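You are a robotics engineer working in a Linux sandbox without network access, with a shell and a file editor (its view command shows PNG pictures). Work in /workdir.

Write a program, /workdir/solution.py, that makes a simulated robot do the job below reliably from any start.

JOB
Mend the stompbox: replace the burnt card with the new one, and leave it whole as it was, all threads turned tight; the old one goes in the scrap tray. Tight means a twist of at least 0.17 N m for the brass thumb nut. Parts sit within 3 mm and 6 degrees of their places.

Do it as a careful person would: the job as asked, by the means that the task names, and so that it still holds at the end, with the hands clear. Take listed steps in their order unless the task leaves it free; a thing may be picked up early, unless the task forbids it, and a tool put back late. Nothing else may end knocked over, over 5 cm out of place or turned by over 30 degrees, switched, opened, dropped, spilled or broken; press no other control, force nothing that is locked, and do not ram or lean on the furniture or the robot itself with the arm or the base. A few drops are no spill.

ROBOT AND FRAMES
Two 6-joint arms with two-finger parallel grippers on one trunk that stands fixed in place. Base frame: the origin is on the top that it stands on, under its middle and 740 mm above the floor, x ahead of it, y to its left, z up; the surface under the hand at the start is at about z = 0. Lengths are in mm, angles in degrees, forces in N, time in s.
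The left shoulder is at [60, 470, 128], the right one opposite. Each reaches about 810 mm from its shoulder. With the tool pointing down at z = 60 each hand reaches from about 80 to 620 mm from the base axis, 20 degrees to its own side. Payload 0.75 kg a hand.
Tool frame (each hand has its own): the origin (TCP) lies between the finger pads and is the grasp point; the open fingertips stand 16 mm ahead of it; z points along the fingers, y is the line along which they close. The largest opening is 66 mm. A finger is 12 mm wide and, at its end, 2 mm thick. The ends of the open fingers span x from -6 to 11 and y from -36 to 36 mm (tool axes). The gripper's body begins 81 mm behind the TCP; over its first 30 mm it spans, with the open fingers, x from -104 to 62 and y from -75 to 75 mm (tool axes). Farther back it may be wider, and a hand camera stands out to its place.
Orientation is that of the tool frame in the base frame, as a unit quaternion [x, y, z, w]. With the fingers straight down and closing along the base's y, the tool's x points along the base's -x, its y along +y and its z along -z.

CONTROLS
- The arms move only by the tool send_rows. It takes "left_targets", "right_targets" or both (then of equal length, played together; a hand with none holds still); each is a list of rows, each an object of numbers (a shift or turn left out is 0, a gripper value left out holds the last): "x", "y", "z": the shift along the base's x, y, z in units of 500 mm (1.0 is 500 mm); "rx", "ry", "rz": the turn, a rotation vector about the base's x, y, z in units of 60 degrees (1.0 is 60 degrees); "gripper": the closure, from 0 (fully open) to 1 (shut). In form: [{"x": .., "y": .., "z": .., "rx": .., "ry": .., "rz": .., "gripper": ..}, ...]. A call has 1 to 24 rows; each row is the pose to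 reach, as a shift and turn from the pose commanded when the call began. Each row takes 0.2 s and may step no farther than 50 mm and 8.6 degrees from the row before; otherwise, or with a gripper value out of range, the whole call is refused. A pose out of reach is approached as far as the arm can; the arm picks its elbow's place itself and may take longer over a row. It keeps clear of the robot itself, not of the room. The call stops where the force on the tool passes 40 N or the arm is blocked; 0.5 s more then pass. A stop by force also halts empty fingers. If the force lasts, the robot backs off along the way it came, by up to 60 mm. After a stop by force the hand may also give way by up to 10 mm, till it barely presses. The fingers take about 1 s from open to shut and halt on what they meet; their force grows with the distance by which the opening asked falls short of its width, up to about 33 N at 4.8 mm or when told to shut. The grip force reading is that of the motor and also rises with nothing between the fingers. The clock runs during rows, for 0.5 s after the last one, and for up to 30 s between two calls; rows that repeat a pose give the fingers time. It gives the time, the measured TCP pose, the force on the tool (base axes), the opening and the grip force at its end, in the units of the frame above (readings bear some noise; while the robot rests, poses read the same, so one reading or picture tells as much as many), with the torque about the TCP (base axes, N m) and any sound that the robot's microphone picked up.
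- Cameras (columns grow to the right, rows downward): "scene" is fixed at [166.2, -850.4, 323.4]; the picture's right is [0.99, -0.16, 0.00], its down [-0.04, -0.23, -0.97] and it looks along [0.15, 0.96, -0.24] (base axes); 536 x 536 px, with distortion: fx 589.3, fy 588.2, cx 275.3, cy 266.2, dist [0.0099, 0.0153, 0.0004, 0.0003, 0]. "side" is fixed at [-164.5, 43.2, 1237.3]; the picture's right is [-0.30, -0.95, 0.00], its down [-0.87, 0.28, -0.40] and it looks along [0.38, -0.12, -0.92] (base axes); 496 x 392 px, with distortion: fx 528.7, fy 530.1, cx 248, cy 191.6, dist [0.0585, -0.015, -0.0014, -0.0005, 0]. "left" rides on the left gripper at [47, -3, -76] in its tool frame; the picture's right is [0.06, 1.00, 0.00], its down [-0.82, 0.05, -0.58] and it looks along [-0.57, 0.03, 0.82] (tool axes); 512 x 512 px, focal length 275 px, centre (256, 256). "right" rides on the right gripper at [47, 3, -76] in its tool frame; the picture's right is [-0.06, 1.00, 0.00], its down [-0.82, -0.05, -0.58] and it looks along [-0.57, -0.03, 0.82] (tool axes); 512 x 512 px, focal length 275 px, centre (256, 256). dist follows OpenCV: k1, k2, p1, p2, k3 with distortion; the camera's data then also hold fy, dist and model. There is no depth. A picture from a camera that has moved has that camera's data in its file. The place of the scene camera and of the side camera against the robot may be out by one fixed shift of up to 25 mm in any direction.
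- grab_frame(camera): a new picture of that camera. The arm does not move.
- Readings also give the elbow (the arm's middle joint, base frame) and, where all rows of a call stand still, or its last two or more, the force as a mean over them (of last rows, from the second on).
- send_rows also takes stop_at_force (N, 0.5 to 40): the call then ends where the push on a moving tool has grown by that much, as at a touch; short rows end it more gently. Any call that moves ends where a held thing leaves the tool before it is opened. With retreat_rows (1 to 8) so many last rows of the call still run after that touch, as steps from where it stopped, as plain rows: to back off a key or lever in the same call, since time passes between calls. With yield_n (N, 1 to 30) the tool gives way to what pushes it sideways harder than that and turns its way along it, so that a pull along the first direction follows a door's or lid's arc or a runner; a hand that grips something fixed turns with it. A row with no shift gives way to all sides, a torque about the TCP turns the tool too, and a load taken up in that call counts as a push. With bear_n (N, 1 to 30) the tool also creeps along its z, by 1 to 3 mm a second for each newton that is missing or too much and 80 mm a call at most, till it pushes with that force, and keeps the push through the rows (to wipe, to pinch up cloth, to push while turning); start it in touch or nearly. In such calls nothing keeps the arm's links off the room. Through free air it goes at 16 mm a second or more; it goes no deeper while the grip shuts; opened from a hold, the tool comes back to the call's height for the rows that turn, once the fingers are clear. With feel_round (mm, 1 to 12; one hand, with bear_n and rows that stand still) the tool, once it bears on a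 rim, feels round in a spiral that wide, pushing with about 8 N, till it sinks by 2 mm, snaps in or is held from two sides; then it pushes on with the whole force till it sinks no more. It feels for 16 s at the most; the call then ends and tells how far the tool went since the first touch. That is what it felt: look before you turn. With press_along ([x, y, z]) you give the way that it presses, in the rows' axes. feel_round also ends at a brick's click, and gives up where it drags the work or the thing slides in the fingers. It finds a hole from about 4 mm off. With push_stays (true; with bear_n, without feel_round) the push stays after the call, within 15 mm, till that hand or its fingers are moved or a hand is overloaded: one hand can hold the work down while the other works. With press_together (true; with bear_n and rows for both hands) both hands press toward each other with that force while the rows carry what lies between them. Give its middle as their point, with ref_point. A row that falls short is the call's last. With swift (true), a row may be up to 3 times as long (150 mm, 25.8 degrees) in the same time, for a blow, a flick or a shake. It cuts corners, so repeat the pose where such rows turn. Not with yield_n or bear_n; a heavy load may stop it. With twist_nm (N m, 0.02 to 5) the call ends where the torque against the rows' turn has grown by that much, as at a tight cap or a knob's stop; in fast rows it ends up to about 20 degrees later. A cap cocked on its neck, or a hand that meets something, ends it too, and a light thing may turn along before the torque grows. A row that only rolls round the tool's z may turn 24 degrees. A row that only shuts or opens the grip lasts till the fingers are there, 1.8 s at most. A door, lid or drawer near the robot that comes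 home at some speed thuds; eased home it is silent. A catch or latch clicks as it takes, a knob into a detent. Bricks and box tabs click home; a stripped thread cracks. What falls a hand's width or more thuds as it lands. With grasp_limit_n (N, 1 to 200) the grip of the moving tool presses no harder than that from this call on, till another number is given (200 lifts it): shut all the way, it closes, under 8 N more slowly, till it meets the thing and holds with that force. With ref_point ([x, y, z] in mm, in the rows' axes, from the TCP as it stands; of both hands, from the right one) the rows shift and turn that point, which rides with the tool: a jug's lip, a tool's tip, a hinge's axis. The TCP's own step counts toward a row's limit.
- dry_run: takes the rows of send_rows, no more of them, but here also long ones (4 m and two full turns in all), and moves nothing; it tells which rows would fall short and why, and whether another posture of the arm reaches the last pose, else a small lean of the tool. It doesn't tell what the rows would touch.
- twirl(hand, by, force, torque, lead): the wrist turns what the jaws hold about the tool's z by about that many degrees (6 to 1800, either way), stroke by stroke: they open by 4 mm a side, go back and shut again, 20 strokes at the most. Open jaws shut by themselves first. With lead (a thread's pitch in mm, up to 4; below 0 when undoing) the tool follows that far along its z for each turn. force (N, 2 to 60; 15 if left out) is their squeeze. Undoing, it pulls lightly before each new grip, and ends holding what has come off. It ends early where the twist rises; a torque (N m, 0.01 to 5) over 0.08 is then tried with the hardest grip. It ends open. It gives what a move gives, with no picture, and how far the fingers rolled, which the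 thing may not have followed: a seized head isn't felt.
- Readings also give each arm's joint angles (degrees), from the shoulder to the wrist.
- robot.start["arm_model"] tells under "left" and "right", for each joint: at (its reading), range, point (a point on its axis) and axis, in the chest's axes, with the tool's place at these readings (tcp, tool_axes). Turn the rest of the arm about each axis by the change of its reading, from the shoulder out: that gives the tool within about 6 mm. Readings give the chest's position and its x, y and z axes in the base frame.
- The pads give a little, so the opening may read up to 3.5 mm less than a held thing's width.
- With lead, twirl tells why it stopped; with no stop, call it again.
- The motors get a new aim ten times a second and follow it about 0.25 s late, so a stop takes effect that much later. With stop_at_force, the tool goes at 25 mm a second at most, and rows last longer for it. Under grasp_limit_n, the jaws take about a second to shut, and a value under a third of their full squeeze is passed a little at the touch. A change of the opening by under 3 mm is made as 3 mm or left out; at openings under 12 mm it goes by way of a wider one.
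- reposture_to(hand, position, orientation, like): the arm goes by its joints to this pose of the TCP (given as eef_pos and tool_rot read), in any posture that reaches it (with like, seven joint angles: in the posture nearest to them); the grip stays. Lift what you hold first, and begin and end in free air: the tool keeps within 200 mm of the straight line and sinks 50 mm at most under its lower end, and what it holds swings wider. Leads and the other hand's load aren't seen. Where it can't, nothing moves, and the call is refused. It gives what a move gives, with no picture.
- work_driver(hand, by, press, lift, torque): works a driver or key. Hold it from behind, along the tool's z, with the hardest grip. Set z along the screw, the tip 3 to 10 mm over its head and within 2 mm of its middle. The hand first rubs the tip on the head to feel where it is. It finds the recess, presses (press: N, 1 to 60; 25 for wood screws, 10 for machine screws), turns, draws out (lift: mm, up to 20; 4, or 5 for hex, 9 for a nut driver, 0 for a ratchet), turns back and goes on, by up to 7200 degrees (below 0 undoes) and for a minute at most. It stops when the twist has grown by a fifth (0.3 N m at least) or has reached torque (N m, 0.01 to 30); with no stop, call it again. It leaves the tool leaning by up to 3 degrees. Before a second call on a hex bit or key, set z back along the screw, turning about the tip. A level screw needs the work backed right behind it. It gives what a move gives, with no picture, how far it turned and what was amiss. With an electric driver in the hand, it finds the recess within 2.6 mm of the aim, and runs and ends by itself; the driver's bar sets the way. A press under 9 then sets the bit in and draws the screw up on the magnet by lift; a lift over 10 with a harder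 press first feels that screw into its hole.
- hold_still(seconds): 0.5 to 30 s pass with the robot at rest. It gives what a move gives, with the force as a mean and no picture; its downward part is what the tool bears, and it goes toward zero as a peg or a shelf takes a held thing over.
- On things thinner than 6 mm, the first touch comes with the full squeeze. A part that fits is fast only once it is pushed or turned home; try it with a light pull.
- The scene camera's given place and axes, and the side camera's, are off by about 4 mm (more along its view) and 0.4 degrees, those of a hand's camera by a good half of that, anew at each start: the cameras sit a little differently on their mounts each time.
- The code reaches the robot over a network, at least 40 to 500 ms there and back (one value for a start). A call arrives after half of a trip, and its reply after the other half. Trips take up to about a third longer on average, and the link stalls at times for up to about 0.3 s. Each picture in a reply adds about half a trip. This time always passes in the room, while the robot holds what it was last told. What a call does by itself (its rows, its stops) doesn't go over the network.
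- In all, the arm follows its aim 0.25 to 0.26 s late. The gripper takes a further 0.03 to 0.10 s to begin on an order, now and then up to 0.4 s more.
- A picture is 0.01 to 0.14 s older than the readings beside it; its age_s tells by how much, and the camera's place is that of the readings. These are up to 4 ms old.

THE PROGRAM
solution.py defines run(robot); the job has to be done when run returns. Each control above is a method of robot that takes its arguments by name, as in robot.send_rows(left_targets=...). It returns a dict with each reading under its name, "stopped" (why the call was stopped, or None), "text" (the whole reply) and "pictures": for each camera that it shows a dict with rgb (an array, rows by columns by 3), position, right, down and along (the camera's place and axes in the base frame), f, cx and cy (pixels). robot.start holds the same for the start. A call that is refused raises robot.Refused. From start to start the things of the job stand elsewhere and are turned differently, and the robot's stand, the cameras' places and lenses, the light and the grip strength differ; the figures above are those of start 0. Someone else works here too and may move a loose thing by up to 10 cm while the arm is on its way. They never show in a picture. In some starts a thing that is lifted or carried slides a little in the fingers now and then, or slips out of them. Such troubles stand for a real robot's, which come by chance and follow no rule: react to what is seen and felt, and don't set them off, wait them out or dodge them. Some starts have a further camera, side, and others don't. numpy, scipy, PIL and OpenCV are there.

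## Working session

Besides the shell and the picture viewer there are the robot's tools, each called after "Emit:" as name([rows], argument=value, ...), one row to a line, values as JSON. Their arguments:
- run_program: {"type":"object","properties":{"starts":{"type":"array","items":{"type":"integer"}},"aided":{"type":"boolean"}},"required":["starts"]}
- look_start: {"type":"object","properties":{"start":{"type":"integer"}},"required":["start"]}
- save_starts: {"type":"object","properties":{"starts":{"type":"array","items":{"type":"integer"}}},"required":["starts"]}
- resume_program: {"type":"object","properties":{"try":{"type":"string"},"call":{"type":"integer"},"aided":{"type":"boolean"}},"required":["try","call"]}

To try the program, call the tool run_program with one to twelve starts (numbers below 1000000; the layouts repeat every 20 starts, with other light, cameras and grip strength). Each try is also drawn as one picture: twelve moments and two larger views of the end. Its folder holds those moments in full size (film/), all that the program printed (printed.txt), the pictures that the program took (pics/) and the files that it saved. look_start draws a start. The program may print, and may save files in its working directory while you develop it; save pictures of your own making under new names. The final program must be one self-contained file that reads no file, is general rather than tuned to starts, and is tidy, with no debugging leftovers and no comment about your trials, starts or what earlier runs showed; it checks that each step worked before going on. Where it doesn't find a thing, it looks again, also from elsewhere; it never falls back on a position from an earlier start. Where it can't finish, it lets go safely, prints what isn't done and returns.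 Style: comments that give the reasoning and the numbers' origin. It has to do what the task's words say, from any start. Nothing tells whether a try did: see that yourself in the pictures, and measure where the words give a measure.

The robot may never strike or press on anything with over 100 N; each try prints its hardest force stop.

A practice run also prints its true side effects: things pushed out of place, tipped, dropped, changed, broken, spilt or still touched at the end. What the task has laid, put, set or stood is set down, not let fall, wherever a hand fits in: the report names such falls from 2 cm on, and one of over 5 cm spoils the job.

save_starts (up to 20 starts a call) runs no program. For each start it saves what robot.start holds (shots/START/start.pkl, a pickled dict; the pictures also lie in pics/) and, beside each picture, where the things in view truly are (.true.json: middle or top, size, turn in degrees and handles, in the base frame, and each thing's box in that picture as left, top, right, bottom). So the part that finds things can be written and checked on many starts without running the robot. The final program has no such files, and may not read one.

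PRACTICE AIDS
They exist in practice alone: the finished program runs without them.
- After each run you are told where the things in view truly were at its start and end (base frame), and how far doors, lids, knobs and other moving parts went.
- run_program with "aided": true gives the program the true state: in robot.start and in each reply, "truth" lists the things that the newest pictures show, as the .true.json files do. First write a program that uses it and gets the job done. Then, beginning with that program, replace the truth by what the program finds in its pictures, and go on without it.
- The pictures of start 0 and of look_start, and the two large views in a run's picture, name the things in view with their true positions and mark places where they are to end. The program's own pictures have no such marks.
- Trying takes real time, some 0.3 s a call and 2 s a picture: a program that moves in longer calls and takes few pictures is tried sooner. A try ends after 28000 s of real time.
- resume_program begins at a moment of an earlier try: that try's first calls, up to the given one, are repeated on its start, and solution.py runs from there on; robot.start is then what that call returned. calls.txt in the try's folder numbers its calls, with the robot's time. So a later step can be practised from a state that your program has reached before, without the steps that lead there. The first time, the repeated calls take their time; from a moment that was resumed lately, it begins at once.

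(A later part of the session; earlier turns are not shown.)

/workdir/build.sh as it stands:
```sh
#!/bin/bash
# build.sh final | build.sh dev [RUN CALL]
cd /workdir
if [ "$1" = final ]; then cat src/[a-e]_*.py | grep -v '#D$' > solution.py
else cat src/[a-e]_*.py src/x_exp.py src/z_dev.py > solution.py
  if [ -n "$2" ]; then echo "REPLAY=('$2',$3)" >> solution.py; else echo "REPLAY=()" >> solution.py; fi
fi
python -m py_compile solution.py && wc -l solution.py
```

```bash
cd /workdir && awk '$1>=517' runs/058_start221/log.txt | grep -v "lower\|saw\|stroke\|wind\|tray score\|align" | cut -c1-230 | head -70
```

```text
517   #74 close thumb nut 0.46 [379.63 -80.16   2.76] tilt 11 ([np.float64(0.7368421052631579), np.float64(0.7894736842105263), np.float64(0.825)], [np.True_, np.True_, np.True_])
517   stray at [379.97 -80.33  15.07] tilt 0 room 18 reach 504
517   truth  [351.28 -83.76 109.67] f [-0.8, -2.5, -0.7] tq -0.03 w 66.0 0.1 q6 55.3 lag 0.08  brass thu 434,76,55/119/0 brass thu 380,-89,9/-118/180
517 any grip cost 315 25 tilt 40 against 140 squeeze 0
521   #75 follow 0.15 [-8.91 -3.97 -6.09]
521    exact (array([-9.  , -4.15, -5.79,  0.  ,  0.  ,  0.  ]), (np.float64(0.8181818181818182), 36))
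527 hold thumb nut 23.8
528 SHORT stopped in row 6 (right hand): the held thing left the tool; the commanded pose is now the measured one {}
529 settled  [371.8 -85.3  34.7] f [-2.0, -1.9, -1.1] tq -0.02 w 0.0 25.8 q6 -95.2 lag -0.26  
530 SETBACK the thumb nut slipped out of the fingers
535   #76 NOT FOUND stompbox 30 None
535   #76 coarse thumb nut 0.46 [380.19 -82.23  10.41] tilt 4
539   #78 NOT FOUND burnt card 30 None
541   #79 close thumb nut 0.47 [380.85 -80.22   3.11] tilt 14 ([np.float64(0.7631578947368421), np.float64(0.8), np.float64(0.7105263157894737)], [np.True_, np.True_, np.True_])
541   stray at [381.33 -80.15  15.4 ] tilt 0 room 21 reach 505
541   truth  [356.27 -81.33 102.19] f [2.8, 4.1, 1.5] tq 0.14 w 66.0 0.1 q6 55.3 lag -0.39  brass thu 434,76,55/119/0 brass thu 382,-88,9/-112/180
541 any grip cost 313 25 tilt 40 against 140 squeeze 0
545   #80 follow 0.16 [-7.71 -4.57 -6.84]
545    exact (array([-7.89, -7.57, -4.18,  0.  ,  0.  ,  0.  ]), (np.float64(0.88), 44))
550 hold thumb nut 23.6
552   #81 held thumb nut 0.94 31 moved [-2.19  0.5   1.83  0.01  0.15 -0.01] at [-3.51 -0.06  5.51] sd [0.3  0.32 0.07 0.69 0.68 0.01]
552 park tilt 139.85065529825008 45 left 94.85066128559097
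552 free place thumb nut [270. -80.] 113 worth 771 in box [ 119.05 -110.06]
552 carry [(0, 55), (np.int64(27), 55), (np.int64(27), 43)] 28
558   #82 held thumb nut 0.91 29 moved [ 0.02 -0.12 -0.01  0.01 -0.02 -0.  ] at [-3.5  -0.18  5.49] sd [0.27 0.31 0.07 0.68 0.68 0.01]
569   #83 NOT FOUND thumb nut 30 None
569 SETBACK the thumb nut doesn't stand where it was set down
574   #84 coarse thumb nut 0.48 [294.53 -86.87  15.94] tilt 83
576   #85 NOT FOUND stompbox 30 None
578   #86 NOT FOUND burnt card 30 None
580   #87 close thumb nut 0.47 [293.51 -85.93  14.85] tilt 86 False
580   stray at [285.71 -88.57  14.3 ] tilt 86 room 26 reach 443
580   truth  [269.92 -85.81 108.1 ] f [3.6, 6.2, 1.5] tq -0.01 w 66.0 0.1 q6 64.4 lag -0.22  brass thu 434,76,55/119/0 brass thu 294,-95,12/-74/90
580 any grip cost 49 25 tilt 36 against 50 squeeze 0
584   #88 follow 0.28 [ 3.79 -0.33 -4.87]
584    exact (array([-0.72, -2.03, -9.25,  0.  , -0.  , -0.  ]), (np.float64(0.9885057471264368), 86))
593 hold thumb nut 23.4
595   #89 held thumb nut 0.97 34 moved [-0.42  0.26 -0.49  0.   -0.02  0.  ] at [-5.87  0.1  14.86] sd [0.18 0.15 0.07 0.7  0.7  0.01]
595 park tilt 49.937045398645495 40 left 9.937045428137267
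595 free place thumb nut [260. -70.] -44 worth 859 in box [ 109.96 -120.89]
595 carry [(0, 49), (np.int64(24), 49), (np.int64(24), 37)] 26
601   #90 held thumb nut 0.94 33 moved [-0.03 -0.02 -0.04  0.01 -0.01  0.01] at [-5.9   0.08 14.82] sd [0.19 0.16 0.07 0.7  0.7  0.01]
612 grip right 0.0 cost 34
618    stud 1.0 21 [-0.78  0.45]
629 hold thumb nut 23.8
631   #97 held thumb nut 0.97 36 moved [ 0.19 -1.06  0.01  0.02  0.01 -0.  ] at [ 0.4   0.1  20.26] sd [0.17 0.18 0.07 0.7  0.69 0.01]
631 carry [(0, 46), (np.int64(2), 46), (np.int64(2), 58), (np.int64(3), 58), (np.int64(3), 70), (np.int64(7), 70), (np.int64(7), 82), (np.int64(11), 82), (np.int64(11), 94)] 17
644   #98 held thumb nut 1.00 37 moved [ 0.05 -0.04  0.    0.02  0.01 -0.  ] at [ 0.45  0.07 20.27] sd [0.17 0.17 0.07 0.7  0.69 0.01]
650    rim felt at 10.9 of 10 [-4.47 -3.57 10.87  0.43  0.49 -0.07]
656    peck [0. 0.] [-0.57  0.63  5.7   0.11  0.16 -0.06]
659 sunk 4.4 off axis [-0.04 -0.1   1.13 -0.34 -0.08 -0.  ]
739 tight [0.12 0.1  0.1  0.09 0.13 0.11 0.13 0.12 0.13] 37 [0.05 0.04 0.1  0.09 0.13 0.16 0.19 0.24 0.27 0.3 ]
739 tight  [419.8 -29.1  69.1] f [-3.1, -5.3, 0.4] tq -0.42 w 23.2 33.1 q6 -12.6 lag 1.03  stompbox 396,23,29/-97/0 brass thu 435,75,55/119/0 brass thu 421,-36,55/170/0
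740 ===== tighten the second nut t=1430
740 grip right 0 cost -0
743 ===== see that the burnt card is still in the tray t=1435
744 ===== end cpu 74 t=1438
```

```bash
cd /workdir && for d in runs/04[0-6]*; do [ -f $d/solution.py ] && grep -A4 "^def DROP" $d/solution.py | head -5 | md5sum | cut -c1-6 | xargs echo $d; done | awk '!s[$2]++' | while read d h; do echo $d; grep -B1 -A4 "^def DROP" $d/solution.py | head -6; done; cat tmp/sum.sh
```

```text
runs/040_start21
SEED=1
def DROP(part,S):
    # late drops: near the end of the carry, at the hover or while seeking
    S.setdefault('cnt',{}); k=S['cnt'][part]=S['cnt'].get(part,0)+1
    if part.name=='burnt card': return S['rng'].uniform(5,16) if k==1 else None
    return S['rng'].uniform(8,32) if k==(1 if part.name=='new card' else 2) else None
runs/041_start60
SEED=0
def DROP(part,S): return None


import pickle, os, time, traceback
np.set_printoptions(suppress=True,linewidth=220,precision=2)
#!/bin/bash
# one line per run, and the setbacks
for d in /workdir/runs/$1*; do
  echo "== $(basename $d) $(tail -1 $d/log.txt | cut -c1-60) pecks $(grep -c peck $d/log.txt) | $(grep 'rim felt' $d/log.txt | awk '{printf "%s/%s ",$5,$7}')| sunk $(grep ' sunk' $d/log.txt | awk '{printf "%s ",$3}')| $(tail -1 $d/printed.txt | cut -c1-70)"
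  grep "SETBACK\|SHORT\|LOST\|Error\|RECENTRE" $d/log.txt | cut -c1-170 | head -${2:-6}
done
```

```bash
cd /workdir && cat > src/x_exp.py <<'EOF'

def experiment(job): pass
SEED=3
def DROP(part,S):
    S.setdefault('cnt',{}); k=S['cnt'][part]=S['cnt'].get(part,0)+1
    if part.name!='thumb nut' or S['done']>=3: return None
    return S['rng'].uniform(1.0,6.0) if k<=2 and S['rng'].random()<0.75 else None
EOF
./build.sh dev
```

```text
1972 solution.py
```

Emit:
run_program(starts=[60,61,62,63,64,65,66,67,68,69], aided=true)

```text
start 60: the program ran to its end; ended at 1508 s after 832 calls; force stops 0; side effects: none; picture: runs/059_start60/film.png
truly, at the start (base frame, mm): stompbox middle [238.0, -70.0, 29.0], turned -42.0 degrees; stompbox cover middle [260.0, -45.0, 28.0], turned -42.0 degrees; new card middle [344.0, 157.0, 22.0], turned -94.0 degrees; brass thumb nut middle [219.0, -8.0, 55.0], turned -42.0 degrees; brass thumb nut middle [302.0, -83.0, 55.0], turned -42.0 degrees; scrap tray top [361.0, -273.0, 4.0], turned -73.0 degrees; spares board middle [332.0, 158.0, 8.0], turned -94.0 degrees; scrap tray middle [361.0, -273.0, 13.0], turned -73.0 degrees; stompbox leaflet middle [633.0, -27.0, 133.0], turned -85.0 degrees; blue synth plug middle [320.0, -505.0, 7.0], turned -90.0 degrees; blue synth plug middle [320.0, -531.0, 7.0], turned -90.0 degrees; blue synth lead middle [436.0, -518.0, 2.0]; green synth plug middle [320.0, -551.0, 7.0], turned -90.0 degrees; red synth plug middle [320.0, 406.0, 7.0], turned -90.0 degrees; green synth plug middle [320.0, -577.0, 7.0], turned -90.0 degrees; green synth lead middle [436.0, -564.0, 2.0]
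truly, at the end (base frame, mm): stompbox middle [236.0, -68.0, 29.0], turned -42.0 degrees; stompbox cover middle [259.0, -43.0, 28.0], turned -42.0 degrees; new card middle [258.0, -44.0, 22.0], turned -42.0 degrees; brass thumb nut middle [217.0, -6.0, 55.0], turned -20.0 degrees; brass thumb nut middle [299.0, -82.0, 55.0], turned 104.0 degrees; burnt card middle [363.0, -276.0, 17.0], turned -73.0 degrees; scrap tray top [361.0, -273.0, 4.0], turned -73.0 degrees; scrap tray middle [361.0, -273.0, 13.0], turned -73.0 degrees; yellow synth plug middle [320.0, 477.0, 7.0], turned -90.0 degrees; spares board middle [332.0, 158.0, 8.0], turned -94.0 degrees; purple synth plug middle [320.0, 498.0, 7.0], turned -90.0 degrees; blue synth plug middle [320.0, -505.0, 7.0], turned -90.0 degrees; purple synth plug middle [320.0, 523.0, 7.0], turned -90.0 degrees; blue synth plug middle [320.0, -531.0, 7.0], turned -90.0 degrees; green synth plug middle [320.0, -551.0, 7.0], turned -90.0 degrees; red synth lead middle [436.0, 418.0, 2.0]
Setback: the thumb nut slipped out of the fingers.
Setback: the thumb nut slipped out of the fingers.
Setback: the cover was lost from sight.
Setback: the thumb nut slipped out of the fingers.
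Setback: the right hand met something on its way.
The stompbox is mended.

start 61: the program ran to its end; ended at 1060 s after 603 calls; force stops 0; side effects: none; picture: runs/059_start61/film.png
truly, at the start (base frame, mm): stompbox middle [396.0, 21.0, 29.0], turned -98.0 degrees; stompbox cover middle [428.0, 16.0, 28.0], turned -98.0 degrees; new card middle [353.0, 229.0, 22.0], turned -91.0 degrees; brass thumb nut middle [436.0, 72.0, 55.0], turned -98.0 degrees; brass thumb nut middle [421.0, -39.0, 55.0], turned -98.0 degrees; scrap tray top [348.0, -203.0, 4.0], turned -80.0 degrees; spares board middle [341.0, 229.0, 8.0], turned -91.0 degrees; scrap tray middle [348.0, -203.0, 13.0], turned -80.0 degrees; stompbox leaflet middle [616.0, 0.0, 133.0], turned -80.0 degrees; red synth plug middle [320.0, 455.0, 7.0], turned -90.0 degrees; red synth plug middle [320.0, 480.0, 7.0], turned -90.0 degrees; red synth lead middle [436.0, 468.0, 2.0]; yellow synth plug middle [320.0, 502.0, 7.0], turned -90.0 degrees; blue synth plug middle [320.0, -456.0, 7.0], turned -90.0 degrees
truly, at the end (base frame, mm): stompbox middle [397.0, 23.0, 29.0], turned -96.0 degrees; stompbox cover middle [430.0, 18.0, 28.0], turned -97.0 degrees; new card middle [430.0, 19.0, 22.0], turned -96.0 degrees; brass thumb nut middle [252.0, 86.0, 9.0], turned 145.0 degrees; brass thumb nut middle [262.0, -64.0, 9.0], turned -57.0 degrees; burnt card middle [353.0, -202.0, 17.0], turned -79.0 degrees; scrap tray top [348.0, -203.0, 4.0], turned -80.0 degrees; spares board middle [341.0, 229.0, 8.0], turned -91.0 degrees; blue synth plug middle [320.0, -456.0, 7.0], turned -90.0 degrees; scrap tray middle [348.0, -203.0, 13.0], turned -80.0 degrees; blue synth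 plug middle [320.0, -481.0, 7.0], turned -90.0 degrees; blue synth lead middle [436.0, -468.0, 2.0]; stompbox leaflet middle [616.0, 0.0, 133.0], turned -80.0 degrees; green synth lead middle [436.0, -514.0, 2.0]; white synth lead middle [436.0, -560.0, 2.0]; red synth plug middle [320.0, 480.0, 7.0], turned -90.0 degrees
Setback: the thumb nut slipped out of the fingers.
Setback: the thumb nut slipped out of the fingers.
Setback: the thumb nut slipped out of the fingers.
Setback: the thumb nut doesn't stand where it was set down.
Setback: the thumb nut doesn't stand where it was set down.
Setback: the left hand met something on its way.
Setback: the left hand met something on its way.
Setback: the left hand met something on its way.
Setback: the left hand met something on its way.
Setback: the left hand met something on its way.
Not done: tighten the first nut; tighten the second nut; see that the burnt card is still in the tray.

start 62: the program ran to its end; ended at 1315 s after 702 calls; force stops 0; side effects: none; picture: runs/059_start62/film.png
truly, at the start (base frame, mm): stompbox middle [190.0, -7.0, 29.0], turned -94.0 degrees; stompbox cover middle [223.0, -9.0, 28.0], turned -94.0 degrees; new card middle [308.0, 237.0, 22.0], turned -54.0 degrees; brass thumb nut middle [227.0, 47.0, 55.0], turned -94.0 degrees; brass thumb nut middle [219.0, -65.0, 55.0], turned -94.0 degrees; scrap tray top [313.0, -199.0, 4.0], turned -74.0 degrees; scrap tray middle [313.0, -199.0, 13.0], turned -74.0 degrees; spares board middle [298.0, 230.0, 8.0], turned -54.0 degrees; stompbox leaflet middle [591.0, -22.0, 133.0], turned -87.0 degrees; red synth plug middle [270.0, 455.0, 7.0], turned -90.0 degrees; blue synth lead middle [386.0, -468.0,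 2.0]; red synth lead middle [386.0, 468.0, 2.0]; red synth plug middle [270.0, 480.0, 7.0], turned -90.0 degrees; green synth plug middle [270.0, -502.0, 7.0], turned -90.0 degrees; yellow synth plug middle [270.0, 502.0, 7.0], turned -90.0 degrees; green synth lead middle [386.0, -514.0, 2.0]
truly, at the end (base frame, mm): stompbox middle [188.0, -5.0, 29.0], turned -95.0 degrees; stompbox cover middle [221.0, -9.0, 28.0], turned -96.0 degrees; new card middle [221.0, -8.0, 22.0], turned -95.0 degrees; brass thumb nut middle [226.0, 48.0, 55.0], turned 128.0 degrees; brass thumb nut middle [216.0, -63.0, 55.0], turned 109.0 degrees; burnt card middle [314.0, -198.0, 17.0], turned -72.0 degrees; scrap tray top [313.0, -198.0, 4.0], turned -74.0 degrees; spares board middle [298.0, 230.0, 8.0], turned -54.0 degrees; blue synth plug middle [270.0, -456.0, 7.0], turned -90.0 degrees; red synth plug middle [270.0, 455.0, 7.0], turned -90.0 degrees; blue synth plug middle [270.0, -481.0, 7.0], turned -90.0 degrees; red synth plug middle [270.0, 480.0, 7.0], turned -90.0 degrees; scrap tray middle [313.0, -198.0, 13.0], turned -74.0 degrees; green synth plug middle [270.0, -502.0, 7.0], turned -90.0 degrees; yellow synth plug middle [270.0, 502.0, 7.0], turned -90.0 degrees; green synth plug middle [270.0, -527.0, 7.0], turned -90.0 degrees
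Setback: the thumb nut slipped out of the fingers.
Setback: the thumb nut slipped out of the fingers.
Setback: the thumb nut isn't where it was seen.
Setback: the thumb nut doesn't stand where it was set down.
Setback: the thumb nut slipped out of the fingers.
The stompbox is mended.

start 63: the program ran to its end; ended at 1275 s after 641 calls; force stops 0; side effects: none; picture: runs/059_start63/film.png
truly, at the start (base frame, mm): stompbox middle [282.0, 59.0, 29.0], turned -70.0 degrees; stompbox cover middle [313.0, 71.0, 28.0], turned -70.0 degrees; new card middle [246.0, 276.0, 22.0], turned -76.0 degrees; brass thumb nut middle [294.0, 123.0, 55.0], turned -70.0 degrees; brass thumb nut middle [332.0, 18.0, 55.0], turned -70.0 degrees; scrap tray top [261.0, -188.0, 4.0], turned -68.0 degrees; scrap tray middle [261.0, -188.0, 13.0], turned -68.0 degrees; stompbox leaflet middle [533.0, 42.0, 133.0], turned -93.0 degrees; spares board middle [235.0, 273.0, 8.0], turned -76.0 degrees; red synth lead middle [336.0, 518.0, 2.0]; blue synth lead middle [336.0, -418.0, 2.0]; blue synth plug middle [220.0, -406.0, 7.0], turned -90.0 degrees; yellow synth lead middle [336.0, 564.0, 2.0]; yellow synth plug middle [220.0, 552.0, 7.0], turned -90.0 degrees; blue synth plug middle [220.0, -431.0, 7.0], turned -90.0 degrees; yellow synth plug middle [220.0, 577.0, 7.0], turned -90.0 degrees
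truly, at the end (base frame, mm): stompbox middle [274.0, 55.0, 29.0], turned -72.0 degrees; stompbox cover middle [307.0, 65.0, 28.0], turned -71.0 degrees; new card middle [306.0, 66.0, 22.0], turned -72.0 degrees; brass thumb nut middle [288.0, 119.0, 55.0], turned 161.0 degrees; brass thumb nut middle [323.0, 12.0, 55.0], turned 148.0 degrees; burnt card middle [258.0, -190.0, 17.0], turned -65.0 degrees; scrap tray top [261.0, -188.0, 4.0], turned -68.0 degrees; spares board middle [235.0, 273.0, 8.0], turned -76.0 degrees; blue synth plug middle [220.0, -406.0, 7.0], turned -90.0 degrees; blue synth plug middle [220.0, -431.0, 7.0], turned -90.0 degrees; green synth plug middle [220.0, -452.0, 7.0], turned -90.0 degrees; green synth plug middle [220.0, -477.0, 7.0], turned -90.0 degrees; scrap tray middle [261.0, -188.0, 13.0], turned -68.0 degrees; blue synth lead middle [336.0, -418.0, 2.0]; white synth plug middle [220.0, -498.0, 7.0], turned -90.0 degrees; green synth lead middle [336.0, -464.0, 2.0]
Setback: the thumb nut slipped out of the fingers.
Setback: the thumb nut slipped out of the fingers.
Setback: the thumb nut slipped out of the fingers.
The stompbox is mended.

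start 64: the program ran to its end; ended at 1384 s after 680 calls; force stops 0; side effects: none; picture: runs/059_start64/film.png
truly, at the start (base frame, mm): stompbox middle [163.0, 19.0, 29.0], turned -55.0 degrees; stompbox cover middle [190.0, 37.0, 28.0], turned -55.0 degrees; new card middle [300.0, 208.0, 22.0], turned -97.0 degrees; brass thumb nut middle [158.0, 83.0, 55.0], turned -55.0 degrees; brass thumb nut middle [222.0, -9.0, 55.0], turned -55.0 degrees; scrap tray top [313.0, -190.0, 4.0], turned -86.0 degrees; spares board middle [288.0, 209.0, 8.0], turned -97.0 degrees; scrap tray middle [313.0, -190.0, 13.0], turned -86.0 degrees; stompbox leaflet middle [562.0, -13.0, 133.0], turned -78.0 degrees; red synth plug middle [270.0, 455.0, 7.0], turned -90.0 degrees; red synth lead middle [386.0, 468.0, 2.0]; red synth plug middle [270.0, 480.0, 7.0], turned -90.0 degrees; yellow synth plug middle [270.0, 502.0, 7.0], turned -90.0 degrees; yellow synth lead middle [386.0, 514.0, 2.0]; yellow synth plug middle [270.0, 526.0, 7.0], turned -90.0 degrees; purple synth plug middle [270.0, 548.0, 7.0], turned -90.0 degrees
truly, at the end (base frame, mm): stompbox middle [164.0, 19.0, 29.0], turned -55.0 degrees; stompbox cover middle [191.0, 38.0, 28.0], turned -55.0 degrees; new card middle [191.0, 38.0, 22.0], turned -55.0 degrees; brass thumb nut middle [159.0, 84.0, 55.0], turned 140.0 degrees; brass thumb nut middle [223.0, -8.0, 55.0], turned -68.0 degrees; burnt card middle [316.0, -186.0, 17.0], turned -85.0 degrees; scrap tray top [313.0, -190.0, 4.0], turned -86.0 degrees; red synth plug middle [270.0, 455.0, 7.0], turned -90.0 degrees; spares board middle [288.0, 209.0, 8.0], turned -97.0 degrees; blue synth plug middle [270.0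, -456.0, 7.0], turned -90.0 degrees; red synth plug middle [270.0, 480.0, 7.0], turned -90.0 degrees; blue synth plug middle [270.0, -481.0, 7.0], turned -90.0 degrees; scrap tray middle [313.0, -190.0, 13.0], turned -86.0 degrees; yellow synth plug middle [270.0, 502.0, 7.0], turned -90.0 degrees; green synth plug middle [270.0, -502.0, 7.0], turned -90.0 degrees; yellow synth plug middle [270.0, 526.0, 7.0], turned -90.0 degrees
Setback: the thumb nut slipped out of the fingers.
Setback: the thumb nut slipped out of the fingers.
Setback: the thumb nut doesn't stand where it was set down.
Setback: the thumb nut doesn't stand where it was set down.
The stompbox is mended.

start 65: the program ran to its end; ended at 1114 s after 653 calls; force stops 0; side effects: none; picture: runs/059_start65/film.png
truly, at the start (base frame, mm): stompbox middle [205.0, 20.0, 29.0], turned -148.0 degrees; stompbox cover middle [223.0, -8.0, 28.0], turned -148.0 degrees; new card middle [355.0, 235.0, 22.0], turned -96.0 degrees; brass thumb nut middle [270.0, 22.0, 55.0], turned -148.0 degrees; brass thumb nut middle [176.0, -38.0, 55.0], turned -148.0 degrees; scrap tray top [345.0, -234.0, 4.0], turned -94.0 degrees; spares board middle [343.0, 236.0, 8.0], turned -96.0 degrees; scrap tray middle [345.0, -234.0, 13.0], turned -94.0 degrees; stompbox leaflet middle [618.0, 18.0, 133.0], turned -79.0 degrees; red synth plug middle [320.0, 455.0, 7.0], turned -90.0 degrees; red synth plug middle [320.0, 480.0, 7.0], turned -90.0 degrees; blue synth plug middle [320.0, -456.0, 7.0], turned -90.0 degrees; red synth lead middle [436.0, 468.0, 2.0]; yellow synth plug middle [320.0, 502.0, 7.0], turned -90.0 degrees; blue synth plug middle [320.0, -481.0, 7.0], turned -90.0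 degrees; blue synth lead middle [436.0, -468.0, 2.0]
truly, at the end (base frame, mm): stompbox middle [206.0, 32.0, 29.0], turned -146.0 degrees; stompbox cover middle [226.0, 6.0, 28.0], turned -146.0 degrees; new card middle [225.0, 5.0, 22.0], turned -146.0 degrees; brass thumb nut middle [271.0, 37.0, 55.0], turned 71.0 degrees; brass thumb nut middle [178.0, -27.0, 55.0], turned 83.0 degrees; burnt card middle [348.0, -237.0, 17.0], turned -95.0 degrees; scrap tray top [345.0, -234.0, 4.0], turned -94.0 degrees; spares board middle [343.0, 236.0, 8.0], turned -96.0 degrees; red synth plug middle [320.0, 455.0, 7.0], turned -90.0 degrees; blue synth plug middle [320.0, -456.0, 7.0], turned -90.0 degrees; scrap tray middle [345.0, -234.0, 13.0], turned -94.0 degrees; red synth plug middle [320.0, 480.0, 7.0], turned -90.0 degrees; blue synth plug middle [320.0, -481.0, 7.0], turned -90.0 degrees; yellow synth plug middle [320.0, 502.0, 7.0], turned -90.0 degrees; green synth plug middle [320.0, -502.0, 7.0], turned -90.0 degrees; yellow synth plug middle [320.0, 526.0, 7.0], turned -90.0 degrees
Setback: the thumb nut slipped out of the fingers.
Setback: the thumb nut slipped out of the fingers.
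The stompbox is mended.

start 66: the program ran to its end; ended at 1016 s after 585 calls; force stops 0; side effects: none; picture: runs/059_start66/film.png
truly, at the start (base frame, mm): stompbox middle [356.0, -21.0, 29.0], turned -66.0 degrees; stompbox cover middle [386.0, -8.0, 28.0], turned -66.0 degrees; new card middle [309.0, 230.0, 22.0], turned -79.0 degrees; brass thumb nut middle [363.0, 43.0, 55.0], turned -66.0 degrees; brass thumb nut middle [409.0, -59.0, 55.0], turned -66.0 degrees; scrap tray top [290.0, -231.0, 4.0], turned -121.0 degrees; spares board middle [297.0, 228.0, 8.0], turned -79.0 degrees; scrap tray middle [290.0, -231.0, 13.0], turned -121.0 degrees; stompbox leaflet middle [575.0, 3.0, 133.0], turned -92.0 degrees; blue synth plug middle [270.0, -455.0, 7.0], turned -90.0 degrees; red synth plug middle [270.0, 456.0, 7.0], turned -90.0 degrees; blue synth lead middle [386.0, -468.0, 2.0]; red synth lead middle [386.0, 468.0, 2.0]; blue synth plug middle [270.0, -481.0, 7.0], turned -90.0 degrees; red synth plug middle [270.0, 480.0, 7.0], turned -90.0 degrees
truly, at the end (base frame, mm): stompbox middle [348.0, -30.0, 29.0], turned -64.0 degrees; stompbox cover middle [378.0, -15.0, 28.0], turned -65.0 degrees; new card middle [378.0, -16.0, 22.0], turned -64.0 degrees; brass thumb nut middle [354.0, 35.0, 55.0], turned 110.0 degrees; brass thumb nut middle [402.0, -66.0, 55.0], turned 50.0 degrees; burnt card middle [296.0, -233.0, 17.0], turned 59.0 degrees; scrap tray top [290.0, -231.0, 4.0], turned -121.0 degrees; scrap tray middle [290.0, -231.0, 13.0], turned -121.0 degrees; blue synth plug middle [270.0, -455.0, 7.0], turned -90.0 degrees; spares board middle [297.0, 228.0, 8.0], turned -79.0 degrees; red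 synth plug middle [270.0, 456.0, 7.0], turned -90.0 degrees; blue synth plug middle [270.0, -481.0, 7.0], turned -90.0 degrees; red synth plug middle [270.0, 480.0, 7.0], turned -90.0 degrees; green synth plug middle [270.0, -501.0, 7.0], turned -90.0 degrees; yellow synth plug middle [270.0, 502.0, 7.0], turned -90.0 degrees; green synth plug middle [270.0, -527.0, 7.0], turned -90.0 degrees
Setback: the thumb nut slipped out of the fingers.
Setback: the thumb nut slipped out of the fingers.
Setback: the thumb nut slipped out of the fingers.
The stompbox is mended.

start 67: the program ran to its end; ended at 1210 s after 656 calls; force stops 0; side effects: none; picture: runs/059_start67/film.png
truly, at the start (base frame, mm): stompbox middle [179.0, 66.0, 29.0], turned -59.0 degrees; stompbox cover middle [207.0, 83.0, 28.0], turned -59.0 degrees; new card middle [263.0, 258.0, 22.0], turned -85.0 degrees; brass thumb nut middle [178.0, 131.0, 55.0], turned -59.0 degrees; brass thumb nut middle [236.0, 35.0, 55.0], turned -59.0 degrees; scrap tray top [242.0, -181.0, 4.0], turned -57.0 degrees; stompbox leaflet middle [521.0, 31.0, 133.0], turned -94.0 degrees; scrap tray middle [242.0, -181.0, 13.0], turned -57.0 degrees; spares board middle [251.0, 257.0, 8.0], turned -85.0 degrees; red synth lead middle [336.0, 518.0, 2.0]; red synth plug middle [220.0, 506.0, 7.0], turned -90.0 degrees; red synth plug middle [220.0, 530.0, 7.0], turned -90.0 degrees; yellow synth lead middle [336.0, 564.0, 2.0]; yellow synth plug middle [220.0, 552.0, 7.0], turned -90.0 degrees; yellow synth plug middle [220.0, 577.0, 7.0], turned -90.0 degrees; purple synth lead middle [336.0, 610.0, 2.0]
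truly, at the end (base frame, mm): stompbox middle [178.0, 55.0, 29.0], turned -60.0 degrees; stompbox cover middle [207.0, 70.0, 28.0], turned -61.0 degrees; new card middle [207.0, 71.0, 22.0], turned -60.0 degrees; brass thumb nut middle [179.0, 120.0, 55.0], turned 149.0 degrees; brass thumb nut middle [234.0, 22.0, 55.0], turned 52.0 degrees; burnt card middle [247.0, -180.0, 17.0], turned -57.0 degrees; scrap tray top [242.0, -181.0, 4.0], turned -57.0 degrees; blue synth plug middle [220.0, -406.0, 7.0], turned -90.0 degrees; spares board middle [251.0, 257.0, 8.0], turned -85.0 degrees; blue synth plug middle [220.0, -431.0, 7.0], turned -90.0 degrees; green synth plug middle [220.0, -452.0, 7.0], turned -90.0 degrees; scrap tray middle [242.0, -181.0, 13.0], turned -57.0 degrees; green synth plug middle [220.0, -477.0, 7.0], turned -90.0 degrees; red synth plug middle [220.0, 506.0, 7.0], turned -90.0 degrees; white synth plug middle [220.0, -498.0, 7.0], turned -90.0 degrees; blue synth lead middle [336.0, -418.0, 2.0]
Setback: the thumb nut slipped out of the fingers.
Setback: the thumb nut slipped out of the fingers.
Setback: the thumb nut was lost from sight.
The stompbox is mended.

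start 68: the program ran to its end; ended at 1164 s after 653 calls; force stops 0; side effects: none; picture: runs/059_start68/film.png
truly, at the start (base frame, mm): stompbox middle [344.0, 72.0, 29.0], turned -139.0 degrees; stompbox cover middle [366.0, 47.0, 28.0], turned -139.0 degrees; new card middle [303.0, 274.0, 22.0], turned -109.0 degrees; brass thumb nut middle [408.0, 84.0, 55.0], turned -139.0 degrees; brass thumb nut middle [323.0, 10.0, 55.0], turned -139.0 degrees; scrap tray top [292.0, -156.0, 4.0], turned -80.0 degrees; spares board middle [292.0, 278.0, 8.0], turned -109.0 degrees; scrap tray middle [292.0, -156.0, 13.0], turned -80.0 degrees; stompbox leaflet middle [573.0, 29.0, 133.0], turned -91.0 degrees; red synth plug middle [270.0, 505.0, 7.0], turned -90.0 degrees; red synth lead middle [386.0, 518.0, 2.0]; red synth plug middle [270.0, 530.0, 7.0], turned -90.0 degrees; yellow synth plug middle [270.0, 552.0, 7.0], turned -90.0 degrees; yellow synth lead middle [386.0, 564.0, 2.0]; yellow synth plug middle [270.0, 576.0, 7.0], turned -90.0 degrees
truly, at the end (base frame, mm): stompbox middle [345.0, 77.0, 29.0], turned -139.0 degrees; stompbox cover middle [366.0, 51.0, 28.0], turned -139.0 degrees; new card middle [366.0, 52.0, 22.0], turned -139.0 degrees; brass thumb nut middle [409.0, 89.0, 55.0], turned 39.0 degrees; brass thumb nut middle [324.0, 16.0, 55.0], turned -6.0 degrees; burnt card middle [298.0, -160.0, 17.0], turned -79.0 degrees; scrap tray top [292.0, -156.0, 4.0], turned -80.0 degrees; spares board middle [291.0, 278.0, 8.0], turned -109.0 degrees; blue synth plug middle [270.0, -406.0, 7.0], turned -90.0 degrees; blue synth plug middle [270.0, -431.0, 7.0], turned -90.0 degrees; green synth plug middle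 [270.0, -452.0, 7.0], turned -90.0 degrees; green synth plug middle [270.0, -477.0, 7.0], turned -90.0 degrees; white synth plug middle [270.0, -498.0, 7.0], turned -90.0 degrees; red synth plug middle [270.0, 505.0, 7.0], turned -90.0 degrees; scrap tray middle [292.0, -156.0, 13.0], turned -80.0 degrees; white synth plug middle [270.0, -523.0, 7.0], turned -90.0 degrees
Setback: the thumb nut slipped out of the fingers.
Setback: the thumb nut slipped out of the fingers.
Setback: the thumb nut slipped out of the fingers.
The stompbox is mended.

start 69: the program ran to its end; ended at 1215 s after 635 calls; force stops 0; side effects: none; picture: runs/059_start69/film.png
truly, at the start (base frame, mm): stompbox middle [239.0, 29.0, 29.0], turned -125.0 degrees; stompbox cover middle [266.0, 10.0, 28.0], turned -125.0 degrees; new card middle [360.0, 213.0, 22.0], turned -87.0 degrees; brass thumb nut middle [299.0, 55.0, 55.0], turned -125.0 degrees; brass thumb nut middle [234.0, -36.0, 55.0], turned -125.0 degrees; scrap tray top [360.0, -227.0, 4.0], turned -89.0 degrees; spares board middle [348.0, 212.0, 8.0], turned -87.0 degrees; scrap tray middle [360.0, -227.0, 13.0], turned -89.0 degrees; red synth plug middle [320.0, 455.0, 7.0], turned -90.0 degrees; red synth plug middle [320.0, 480.0, 7.0], turned -90.0 degrees; red synth lead middle [436.0, 468.0, 2.0]; stompbox leaflet middle [649.0, -9.0, 133.0], turned -93.0 degrees; yellow synth plug middle [320.0, 502.0, 7.0], turned -90.0 degrees; yellow synth plug middle [320.0, 526.0, 7.0], turned -90.0 degrees
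truly, at the end (base frame, mm): stompbox middle [239.0, 36.0, 29.0], turned -126.0 degrees; stompbox cover middle [265.0, 16.0, 28.0], turned -126.0 degrees; new card middle [266.0, 17.0, 22.0], turned -126.0 degrees; brass thumb nut middle [298.0, 62.0, 55.0], turned 91.0 degrees; brass thumb nut middle [233.0, -29.0, 55.0], turned 127.0 degrees; burnt card middle [361.0, -224.0, 17.0], turned -90.0 degrees; scrap tray top [360.0, -227.0, 4.0], turned -89.0 degrees; red synth plug middle [320.0, 455.0, 7.0], turned -90.0 degrees; blue synth plug middle [320.0, -456.0, 7.0], turned -90.0 degrees; red synth plug middle [320.0, 480.0, 7.0], turned -90.0 degrees; spares board middle [348.0, 212.0, 8.0], turned -87.0 degrees; scrap tray middle [360.0, -227.0, 13.0], turned -89.0 degrees; yellow synth plug middle [320.0, 502.0, 7.0], turned -90.0 degrees; blue synth plug middle [320.0, -481.0, 7.0], turned -90.0 degrees; green synth plug middle [320.0, -502.0, 7.0], turned -90.0 degrees; yellow synth plug middle [320.0, 526.0, 7.0], turned -90.0 degrees
Setback: the thumb nut slipped out of the fingers.
Setback: the thumb nut slipped out of the fingers.
Setback: the thumb nut slipped out of the fingers.
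The stompbox is mended.
```

```bash
cd /workdir && L=runs/059_start61/log.txt; n=$(grep -n "put the cover back" $L | cut -d: -f1); tail -n +$n $L | grep -v "lower\|stroke\|wind\|tray score" | cut -c1-210 | head -120
```

```text
432 ===== put the cover back t=750
432 grip left 0.0 cost 2
435   #64 l saw stompbox 0.98 410 at [393.51  26.71  -0.58] -98.4 moved [ 0.36 -5.68 -1.24 -0.66] lean [ 2.06 -0.07] spare 22
439   #65 l saw stompbox 1.00 360 at [395.23  25.66  -0.31] -98.0 moved [0.15 0.6  0.37 0.35] lean [ 2.16 -0.62] spare 35
439    align [ 0.53  0.89  0.23 -0.11  0.02  0.43]
439    stud 1.0 20 [-0.67 -0.63]
441   #66 l saw thumb nut 0.93 52 at [278.31  76.21  -1.2 ] -98.0 moved [ 1.27  1.35 -1.58 -0.  ] lean [ 2.32 -0.53] spare 112
443   #67 l saw thumb nut 0.90 80 at [279.66  76.98  -1.  ] -98.0 moved [-0.94  1.22  0.2  -0.  ] lean [ 2.32 -0.53] spare 134
443    align [ 1.36  1.48  0.21  0.05 -0.06 -0.01]
448   #68 l saw thumb nut 0.86 92 at [279.89  77.4   -1.  ] -98.0 moved [-0.44  0.17  0.    0.  ] lean [ 2.32 -0.53] spare 142
448    align [-0.82  0.17  0.7   0.12  0.08 -0.29]
452 hold thumb nut 23.9
454   #69 held thumb nut 1.00 37 moved [ 0.11 -0.15  0.   -0.    0.01 -0.  ] at [ 0.97  0.11 20.4 ] sd [0.2  0.19 0.07 0.7  0.7  0.01]
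454 carry [(0, 46), (np.int64(1), 46), (np.int64(1), 70), (np.int64(4), 70), (np.int64(4), 82), (np.int64(12), 82), (np.int64(12), 94)] 17
455 DROPPED thumb nut from [287.62  76.71  25.81]
457 settled  [288.8  76.1  45.7] f [4.0, -7.5, -0.2] tq -0.02 w 0.0 25.7 q6 50.1 lag -0.16  
458 SETBACK the thumb nut slipped out of the fingers
462   #70 NOT FOUND stompbox 30 None
462   #70 NOT FOUND thumb nut 30 None
462   #70 coarse thumb nut 0.47 [286.25  56.78  20.8 ] tilt 75
464   #71 l saw spares board 0.99 154 at [355.13 233.88   7.46] -92.5 moved [-3.52  2.34 -2.58 -1.49] lean [ 2.32 -0.53] spare 85
466   #72 NOT FOUND thumb nut 30 None
468   #73 NOT FOUND stompbox 30 None
468   #73 l saw thumb nut 0.96 64 at [258.11 -59.22  -3.41] 151.8 moved [ 1.65  2.14 -2.22  0.  ] lean [2.47 0.13] spare 111
468   #73 close thumb nut 0.44 [288.02  54.48  14.15] tilt 47 False
468   stray at [285.7   48.87   8.56] tilt 47 room 31 reach 478
468   truth  [263.18  57.75 110.16] f [-0.4, 2.5, -2.9] tq -0.04 w 66.0 0.0 q6 62.4 lag -0.15  brass thu 291,53,13/-177/90 brass thu 262,-64,9/-57/0
468 any grip cost 20 25 tilt 28 against 20 squeeze 0
472   #74 follow 0.46 [ 7.92 -3.23  0.75]
472    exact (array([ 7.02, -0.46,  2.76,  0.  ,  0.  ,  0.  ]), (np.float64(0.726027397260274), 53))
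480 hold thumb nut 26.3
482   #75 held thumb nut 0.83 19 moved [2.3  0.28 1.05 0.   0.   0.  ] at [ 1.45 -0.23 20.69] sd [0.34 0.35 0.25 0.7  0.7  0.01]
482 park tilt 19.930740288648284 50 left 3.4142963237474834e-08
482 free place thumb nut [270.  50.] 154 worth 863 in box [  -6.27 -127.46]
482 carry [(0, 60), (np.int64(4), 60), (np.int64(4), 48), (np.int64(14), 48), (np.int64(14), 36)] 15
489   #76 held thumb nut 0.96 22 moved [ 0.01 -0.19  0.   -0.    0.   -0.  ] at [ 1.47 -0.42 20.69] sd [0.33 0.22 0.07 0.7  0.7  0.01]
499   #77 NOT FOUND thumb nut 30 None
499 SETBACK the thumb nut doesn't stand where it was set down
503   #78 l saw stompbox 0.98 85 at [394.05  23.63  -3.01] -98.6 moved [ 2.49 -0.94 -2.52 -0.58] lean [2.47 0.13] spare 63
503   #78 NOT FOUND thumb nut 30 None
503   #78 coarse thumb nut 0.49 [264.62  38.76  15.02] tilt 18
507   #80 NOT FOUND thumb nut 30 None
509   #81 l saw stompbox 0.97 96 at [396.23  24.86  -2.46] -97.7 moved [-2.31  0.98  0.31  0.91] lean [2.51 0.  ] spare 106
509   #81 l saw thumb nut 0.95 63 at [259.49 -60.32  -3.42] 151.8 moved [-1.73  0.31 -0.02 -0.  ] lean [ 2.54 -0.31] spare 106
509   #81 close thumb nut 0.49 [267.46  39.07   8.32] tilt 13 ([np.float64(0.631578947368421), np.float64(0.6578947368421053), np.float64(0.631578947368421)], [np.True_, np.True_, np.True_])
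509   stray at [267.86  38.87  20.62] tilt 0 room 53 reach 479
509   truth  [241.85  40.14 105.04] f [-0.8, 3.1, -2.0] tq 0.07 w 66.0 0.1 q6 65.5 lag -0.08  brass thu 270,34,9/-138/180 brass thu 262,-64,9/-57/0
510   #82 NOT FOUND thumb nut 30 None
510 any grip cost 243 25 tilt 50 against 130 squeeze 0
514   #83 follow 0.40 [14.57  1.38  0.06]
514    exact False
521 hold thumb nut 23.4
523   #84 held thumb nut 0.78 28 moved [ 3.63 -0.42 -4.29 -0.03 -0.08  0.04] at [ 2.54 -0.89  0.47] sd [0.37 0.72 0.25 0.69 0.67 0.01]
523 park tilt 129.95561897853773 30 left 99.95560931808184
523 free place thumb nut [260.  60.] 52 worth 847 in box [ -17.34 -140.34]
523 carry [(0, 48), (np.int64(23), 48), (np.int64(23), 60), (np.int64(34), 60), (np.int64(34), 48)] 34
530   #85 held thumb nut 0.69 25 moved [-0.01  0.1   0.02 -0.   -0.03  0.  ] at [ 2.53 -0.79  0.49] sd [0.31 0.42 0.07 0.68 0.66 0.01]
540   #86 NOT FOUND thumb nut 30 None
540 SETBACK the thumb nut doesn't stand where it was set down
544   #87 NOT FOUND stompbox 30 None
544   #87 NOT FOUND thumb nut 30 None
544   #87 coarse thumb nut 0.50 [253.46  64.31  19.9 ] tilt 83
546   #88 l saw spares board 0.99 146 at [357.97 237.4    5.71] -92.2 moved [-2.51  3.07 -3.8   0.28] lean [ 2.54 -0.31] spare 103
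548   #89 NOT FOUND thumb nut 30 None
550   #90 NOT FOUND stompbox 30 None
550   #90 NOT FOUND thumb nut 30 None
550   #90 close thumb nut 0.51 [254.19  64.25  13.24] tilt 92 False
550   stray at [260.2   58.61  13.51] tilt 92 room 71 reach 457
550   truth  [229.24  64.07 111.85] f [-0.2, 2.4, -0.8] tq 0.02 w 66.0 0.1 q6 65.7 lag -0.06  brass thu 256,61,13/-130/90 brass thu 262,-64,9/-57/0
550 any grip cost 80 25 tilt 43 against 50 squeeze 0
553   #91 follow 0.41 [ 5.81 12.26 -1.97]
553    exact (array([ 8.92, 11.32, -4.33,  0.  , -0.  ,  0.  ]), (np.float64(0.8160919540229885), 71))
559 hold thumb nut 23.9
561   #92 held thumb nut 0.85 33 moved [ 0.55 -0.22  0.66 -0.    0.01 -0.  ] at [-5.28  0.   21.1 ] sd [0.19 0.16 0.07 0.7  0.7  0.01]
561 park tilt 50.290829093326614 45 left 5.290829127129998
561 free place thumb nut [250.  90.] -145 worth 844 in box [ -45.73 -154.28]
561 carry [(0, 51), (np.int64(24), 51), (np.int64(24), 39), (np.int64(24), 39), (np.int64(24), 51), (np.int64(26), 51), (np.int64(26), 63)] 29
570   #93 held thumb nut 0.85 34 moved [-0.18  0.08 -0.21  0.    0.01  0.  ] at [-5.46  0.08 20.89] sd [0.21 0.17 0.07 0.7  0.7  0.01]
581 SHORT None {'left hand out of reach, approached as far as the arm can': 'row 4 (row 4: joint 5 at its end (1 is at the shoulder); short by 6.0 mm and 0.0 degrees)'}
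582 settled  [257.6  61.   37.5] f [5.0, -13.7, -1.0] tq 0.05 w 39.5 0.0 q6 -19.5 lag 0.14  
583 SETBACK the left hand met something on its way
585 SHORT None {'left hand out of reach, approached as far as the arm can': 'row 3 (row 3: joint 5 at its end (1 is at the shoulder); short by 14.0 mm and 0.0 degrees)'}
586 settled  [257.7  62.   59.6] f [-4.9, 12.3, -0.9] tq -0.02 w 53.6 0.0 q6 -19.5 lag 0.07  
587 SETBACK the left hand met something on its way
589 SHORT None {'left hand out of reach, approached as far as the arm can': 'row 1 (row 1: joint 5 at its end (1 is at the shoulder); short by 10.0 mm and 0.0 degrees)'}
590 settled  [258.5  61.7  63.7] f [2.3, -6.4, -0.2] tq 0.02 w 65.5 0.1 q6 -19.5 lag -0.02  
591 SETBACK the left hand met something on its way
593 SHORT None {'left hand out of reach, approached as far as the arm can': 'row 2 (row 2: joint 5 at its end (1 is at the shoulder); short by 12.0 mm and 0.0 degrees)'}
594 settled  [259.3  62.2  73.5] f [3.3, -11.3, 0.4] tq -0.00 w 65.5 0.1 q6 -19.9 lag 0.00  
595 SETBACK the left hand met something on its way
597 SHORT None {'left hand out of reach, approached as far as the arm can': 'row 1 (row 1: joint 5 at its end (1 is at the shoulder); short by 8.0 mm and 0.0 degrees)'}
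598 settled  [259.3  62.7  78.7] f [0.8, -2.3, -0.1] tq 0.04 w 65.5 0.0 q6 -19.9 lag -0.01  
599 SETBACK the left hand met something on its way
601 SHORT None {'left hand out of reach, approached as far as the arm can': 'row 2 (row 2: joint 5 at its end (1 is at the shoulder); short by 10.0 mm and 0.0 degrees)'}
602 settled  [259.5  63.1  89.7] f [0.8, -1.9, -0.8] tq 0.01 w 65.5 0.1 q6 -19.9 lag -0.01  
603 ===== end cpu 97 t=1060
```

```bash
cd /workdir && grep -h "follow\|exact\|any grip\|SETBACK" runs/059_start6[02-9]/log.txt | sed 's/np.float64//g; s/array//g' | cut -c1-130 | grep -v "slipped" | head -100
```

```text
100 any grip cost 92 25 tilt 14 against 30 squeeze 25
103   #21 follow 0.29 [-1.2  -3.77 -0.53]
103    exact (([-1.2 , -5.09,  0.83,  0.  ,  0.  ,  0.  ]), ((0.8604651162790697), 74))
341 SETBACK the cover was lost from sight
600 any grip cost 292 25 tilt 40 against 140 squeeze 0
604   #107 follow 0.16 [-3.59 -5.5  -2.6 ]
604    exact (([-5.7 , -2.99, -6.29,  0.  ,  0.  ,  0.  ]), ((0.8111111111111111), 73))
647 SETBACK the right hand met something on its way
658 any grip cost 49 25 tilt 42 against 50 squeeze 0
662   #114 follow 0.40 [-3.91 -7.68 -5.63]
662    exact (([-4.68, -7.27, -8.09,  0.  ,  0.  , -0.  ]), ((0.813953488372093), 70))
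90 any grip cost 255 25 tilt 50 against 130 squeeze 0
94   #20 follow -0.12 [39.05  2.02 13.04]
94    exact False
94 SETBACK the thumb nut isn't where it was seen
107 any grip cost 243 25 tilt 50 against 130 squeeze 0
111   #26 follow 0.37 [-3.55  0.37 -6.9 ]
111    exact (([-4.91,  0.77, -8.81,  0.  ,  0.  ,  0.  ]), ((0.7872340425531915), 74))
146 SETBACK the thumb nut doesn't stand where it was set down
157 any grip cost 38 25 tilt 50 against 40 squeeze 0
161   #34 follow 0.40 [ 0.04  2.13 -4.1 ]
161    exact (([ 1.86,  4.55, -3.66, -0.  , -0.  , -0.  ]), ((0.8505747126436781), 74))
238 any grip cost 10 25 tilt 0 against 0 squeeze 0
241   #46 follow 0.51 [-0.31 -2.04 -0.67]
241    exact (([-0.63, -2.85,  1.95,  0.  ,  0.  ,  0.  ]), ((0.8275862068965517), 72))
125 any grip cost 10 25 tilt 0 against 0 squeeze 0
127   #17 follow 0.48 [-0.13  1.92  0.15]
127    exact False
149 any grip cost 0 25 tilt 0 against 0 squeeze 0
151   #23 follow 0.48 [ 0.41 -0.12  0.03]
151    exact (([ 0.02, -0.78,  1.73,  0.  ,  0.  ,  0.  ]), ((0.9142857142857143), 64))
64 any grip cost 4 25 tilt 0 against 0 squeeze 0
68   #12 follow 0.26 [ 1.59 -0.32 -0.47]
68    exact (([-0.39,  0.47, -6.3 ,  0.  ,  0.  ,  0.  ]), ((0.9176470588235294), 78))
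151 any grip cost 243 25 tilt 50 against 130 squeeze 0
155   #24 follow 0.46 [ 1.45 -0.06  0.38]
155    exact (([1.72, 1.91, 0.42, 0.  , 0.  , 0.  ]), ((0.7052631578947368), 67))
185 SETBACK the thumb nut doesn't stand where it was set down
195 any grip cost 86 25 tilt 19 against 70 squeeze 0
198   #32 follow 0.50 [-0.24 -0.44  0.2 ]
198    exact (([ 0.42, -1.97, -3.15,  0.  , -0.  ,  0.  ]), ((0.8409090909090909), 74))
221 SETBACK the thumb nut doesn't stand where it was set down
231 any grip cost 23 25 tilt 16 against 40 squeeze 0
234   #40 follow 0.46 [-0.59 -0.81  0.38]
234    exact (([-0.87, -1.99, -1.12,  0.  ,  0.  ,  0.  ]), ((0.8863636363636364), 78))
62 any grip cost 2 25 tilt 0 against 0 squeeze 0
65   #11 follow 0.49 [-0.55 -0.76 -0.2 ]
65    exact (([ 0.88, -0.78, -4.9 ,  0.  ,  0.  ,  0.  ]), ((0.9195402298850575), 80))
498 any grip cost 11 25 tilt 0 against 0 squeeze 0
501   #69 follow 0.50 [ 1.77  0.84 -0.  ]
501    exact (([ 1.16,  0.97, -2.17,  0.  ,  0.  ,  0.  ]), ((0.9080459770114943), 79))
121 any grip cost 23 25 tilt 9 against 40 squeeze 0
125   #20 follow 0.30 [ 2.18 -2.08 -1.45]
125    exact (([ 2.16, -2.1 , -0.99,  0.  ,  0.  ,  0.  ]), ((0.872093023255814), 75))
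157 any grip cost 2 25 tilt 0 against 0 squeeze 0
160   #27 follow 0.50 [ 1.07 -1.44 -0.56]
160    exact (([ 0.47, -1.65, -0.13,  0.  ,  0.  ,  0.  ]), ((0.8863636363636364), 78))
368 SETBACK the thumb nut was lost from sight
140 any grip cost 255 25 tilt 50 against 130 squeeze 0
143   #23 follow 0.51 [-3.51  5.84  2.99]
143    exact (([-3.65,  5.86,  3.09,  0.  ,  0.  ,  0.  ]), ((0.8736842105263158), 83))
373 any grip cost 82 25 tilt 32 against 60 squeeze 0
377   #67 follow 0.32 [ 2.36  1.66 -2.52]
377    exact (([ 2.7 ,  2.87, -2.84, -0.  , -0.  , -0.  ]), ((0.8604651162790697), 74))
180 any grip cost 86 25 tilt 20 against 70 squeeze 0
183   #34 follow 0.47 [ 1.67 -1.31  0.03]
183    exact (([ 3.54,  0.62, -3.38,  0.  ,  0.  ,  0.  ]), ((0.7011494252873564), 61))
```

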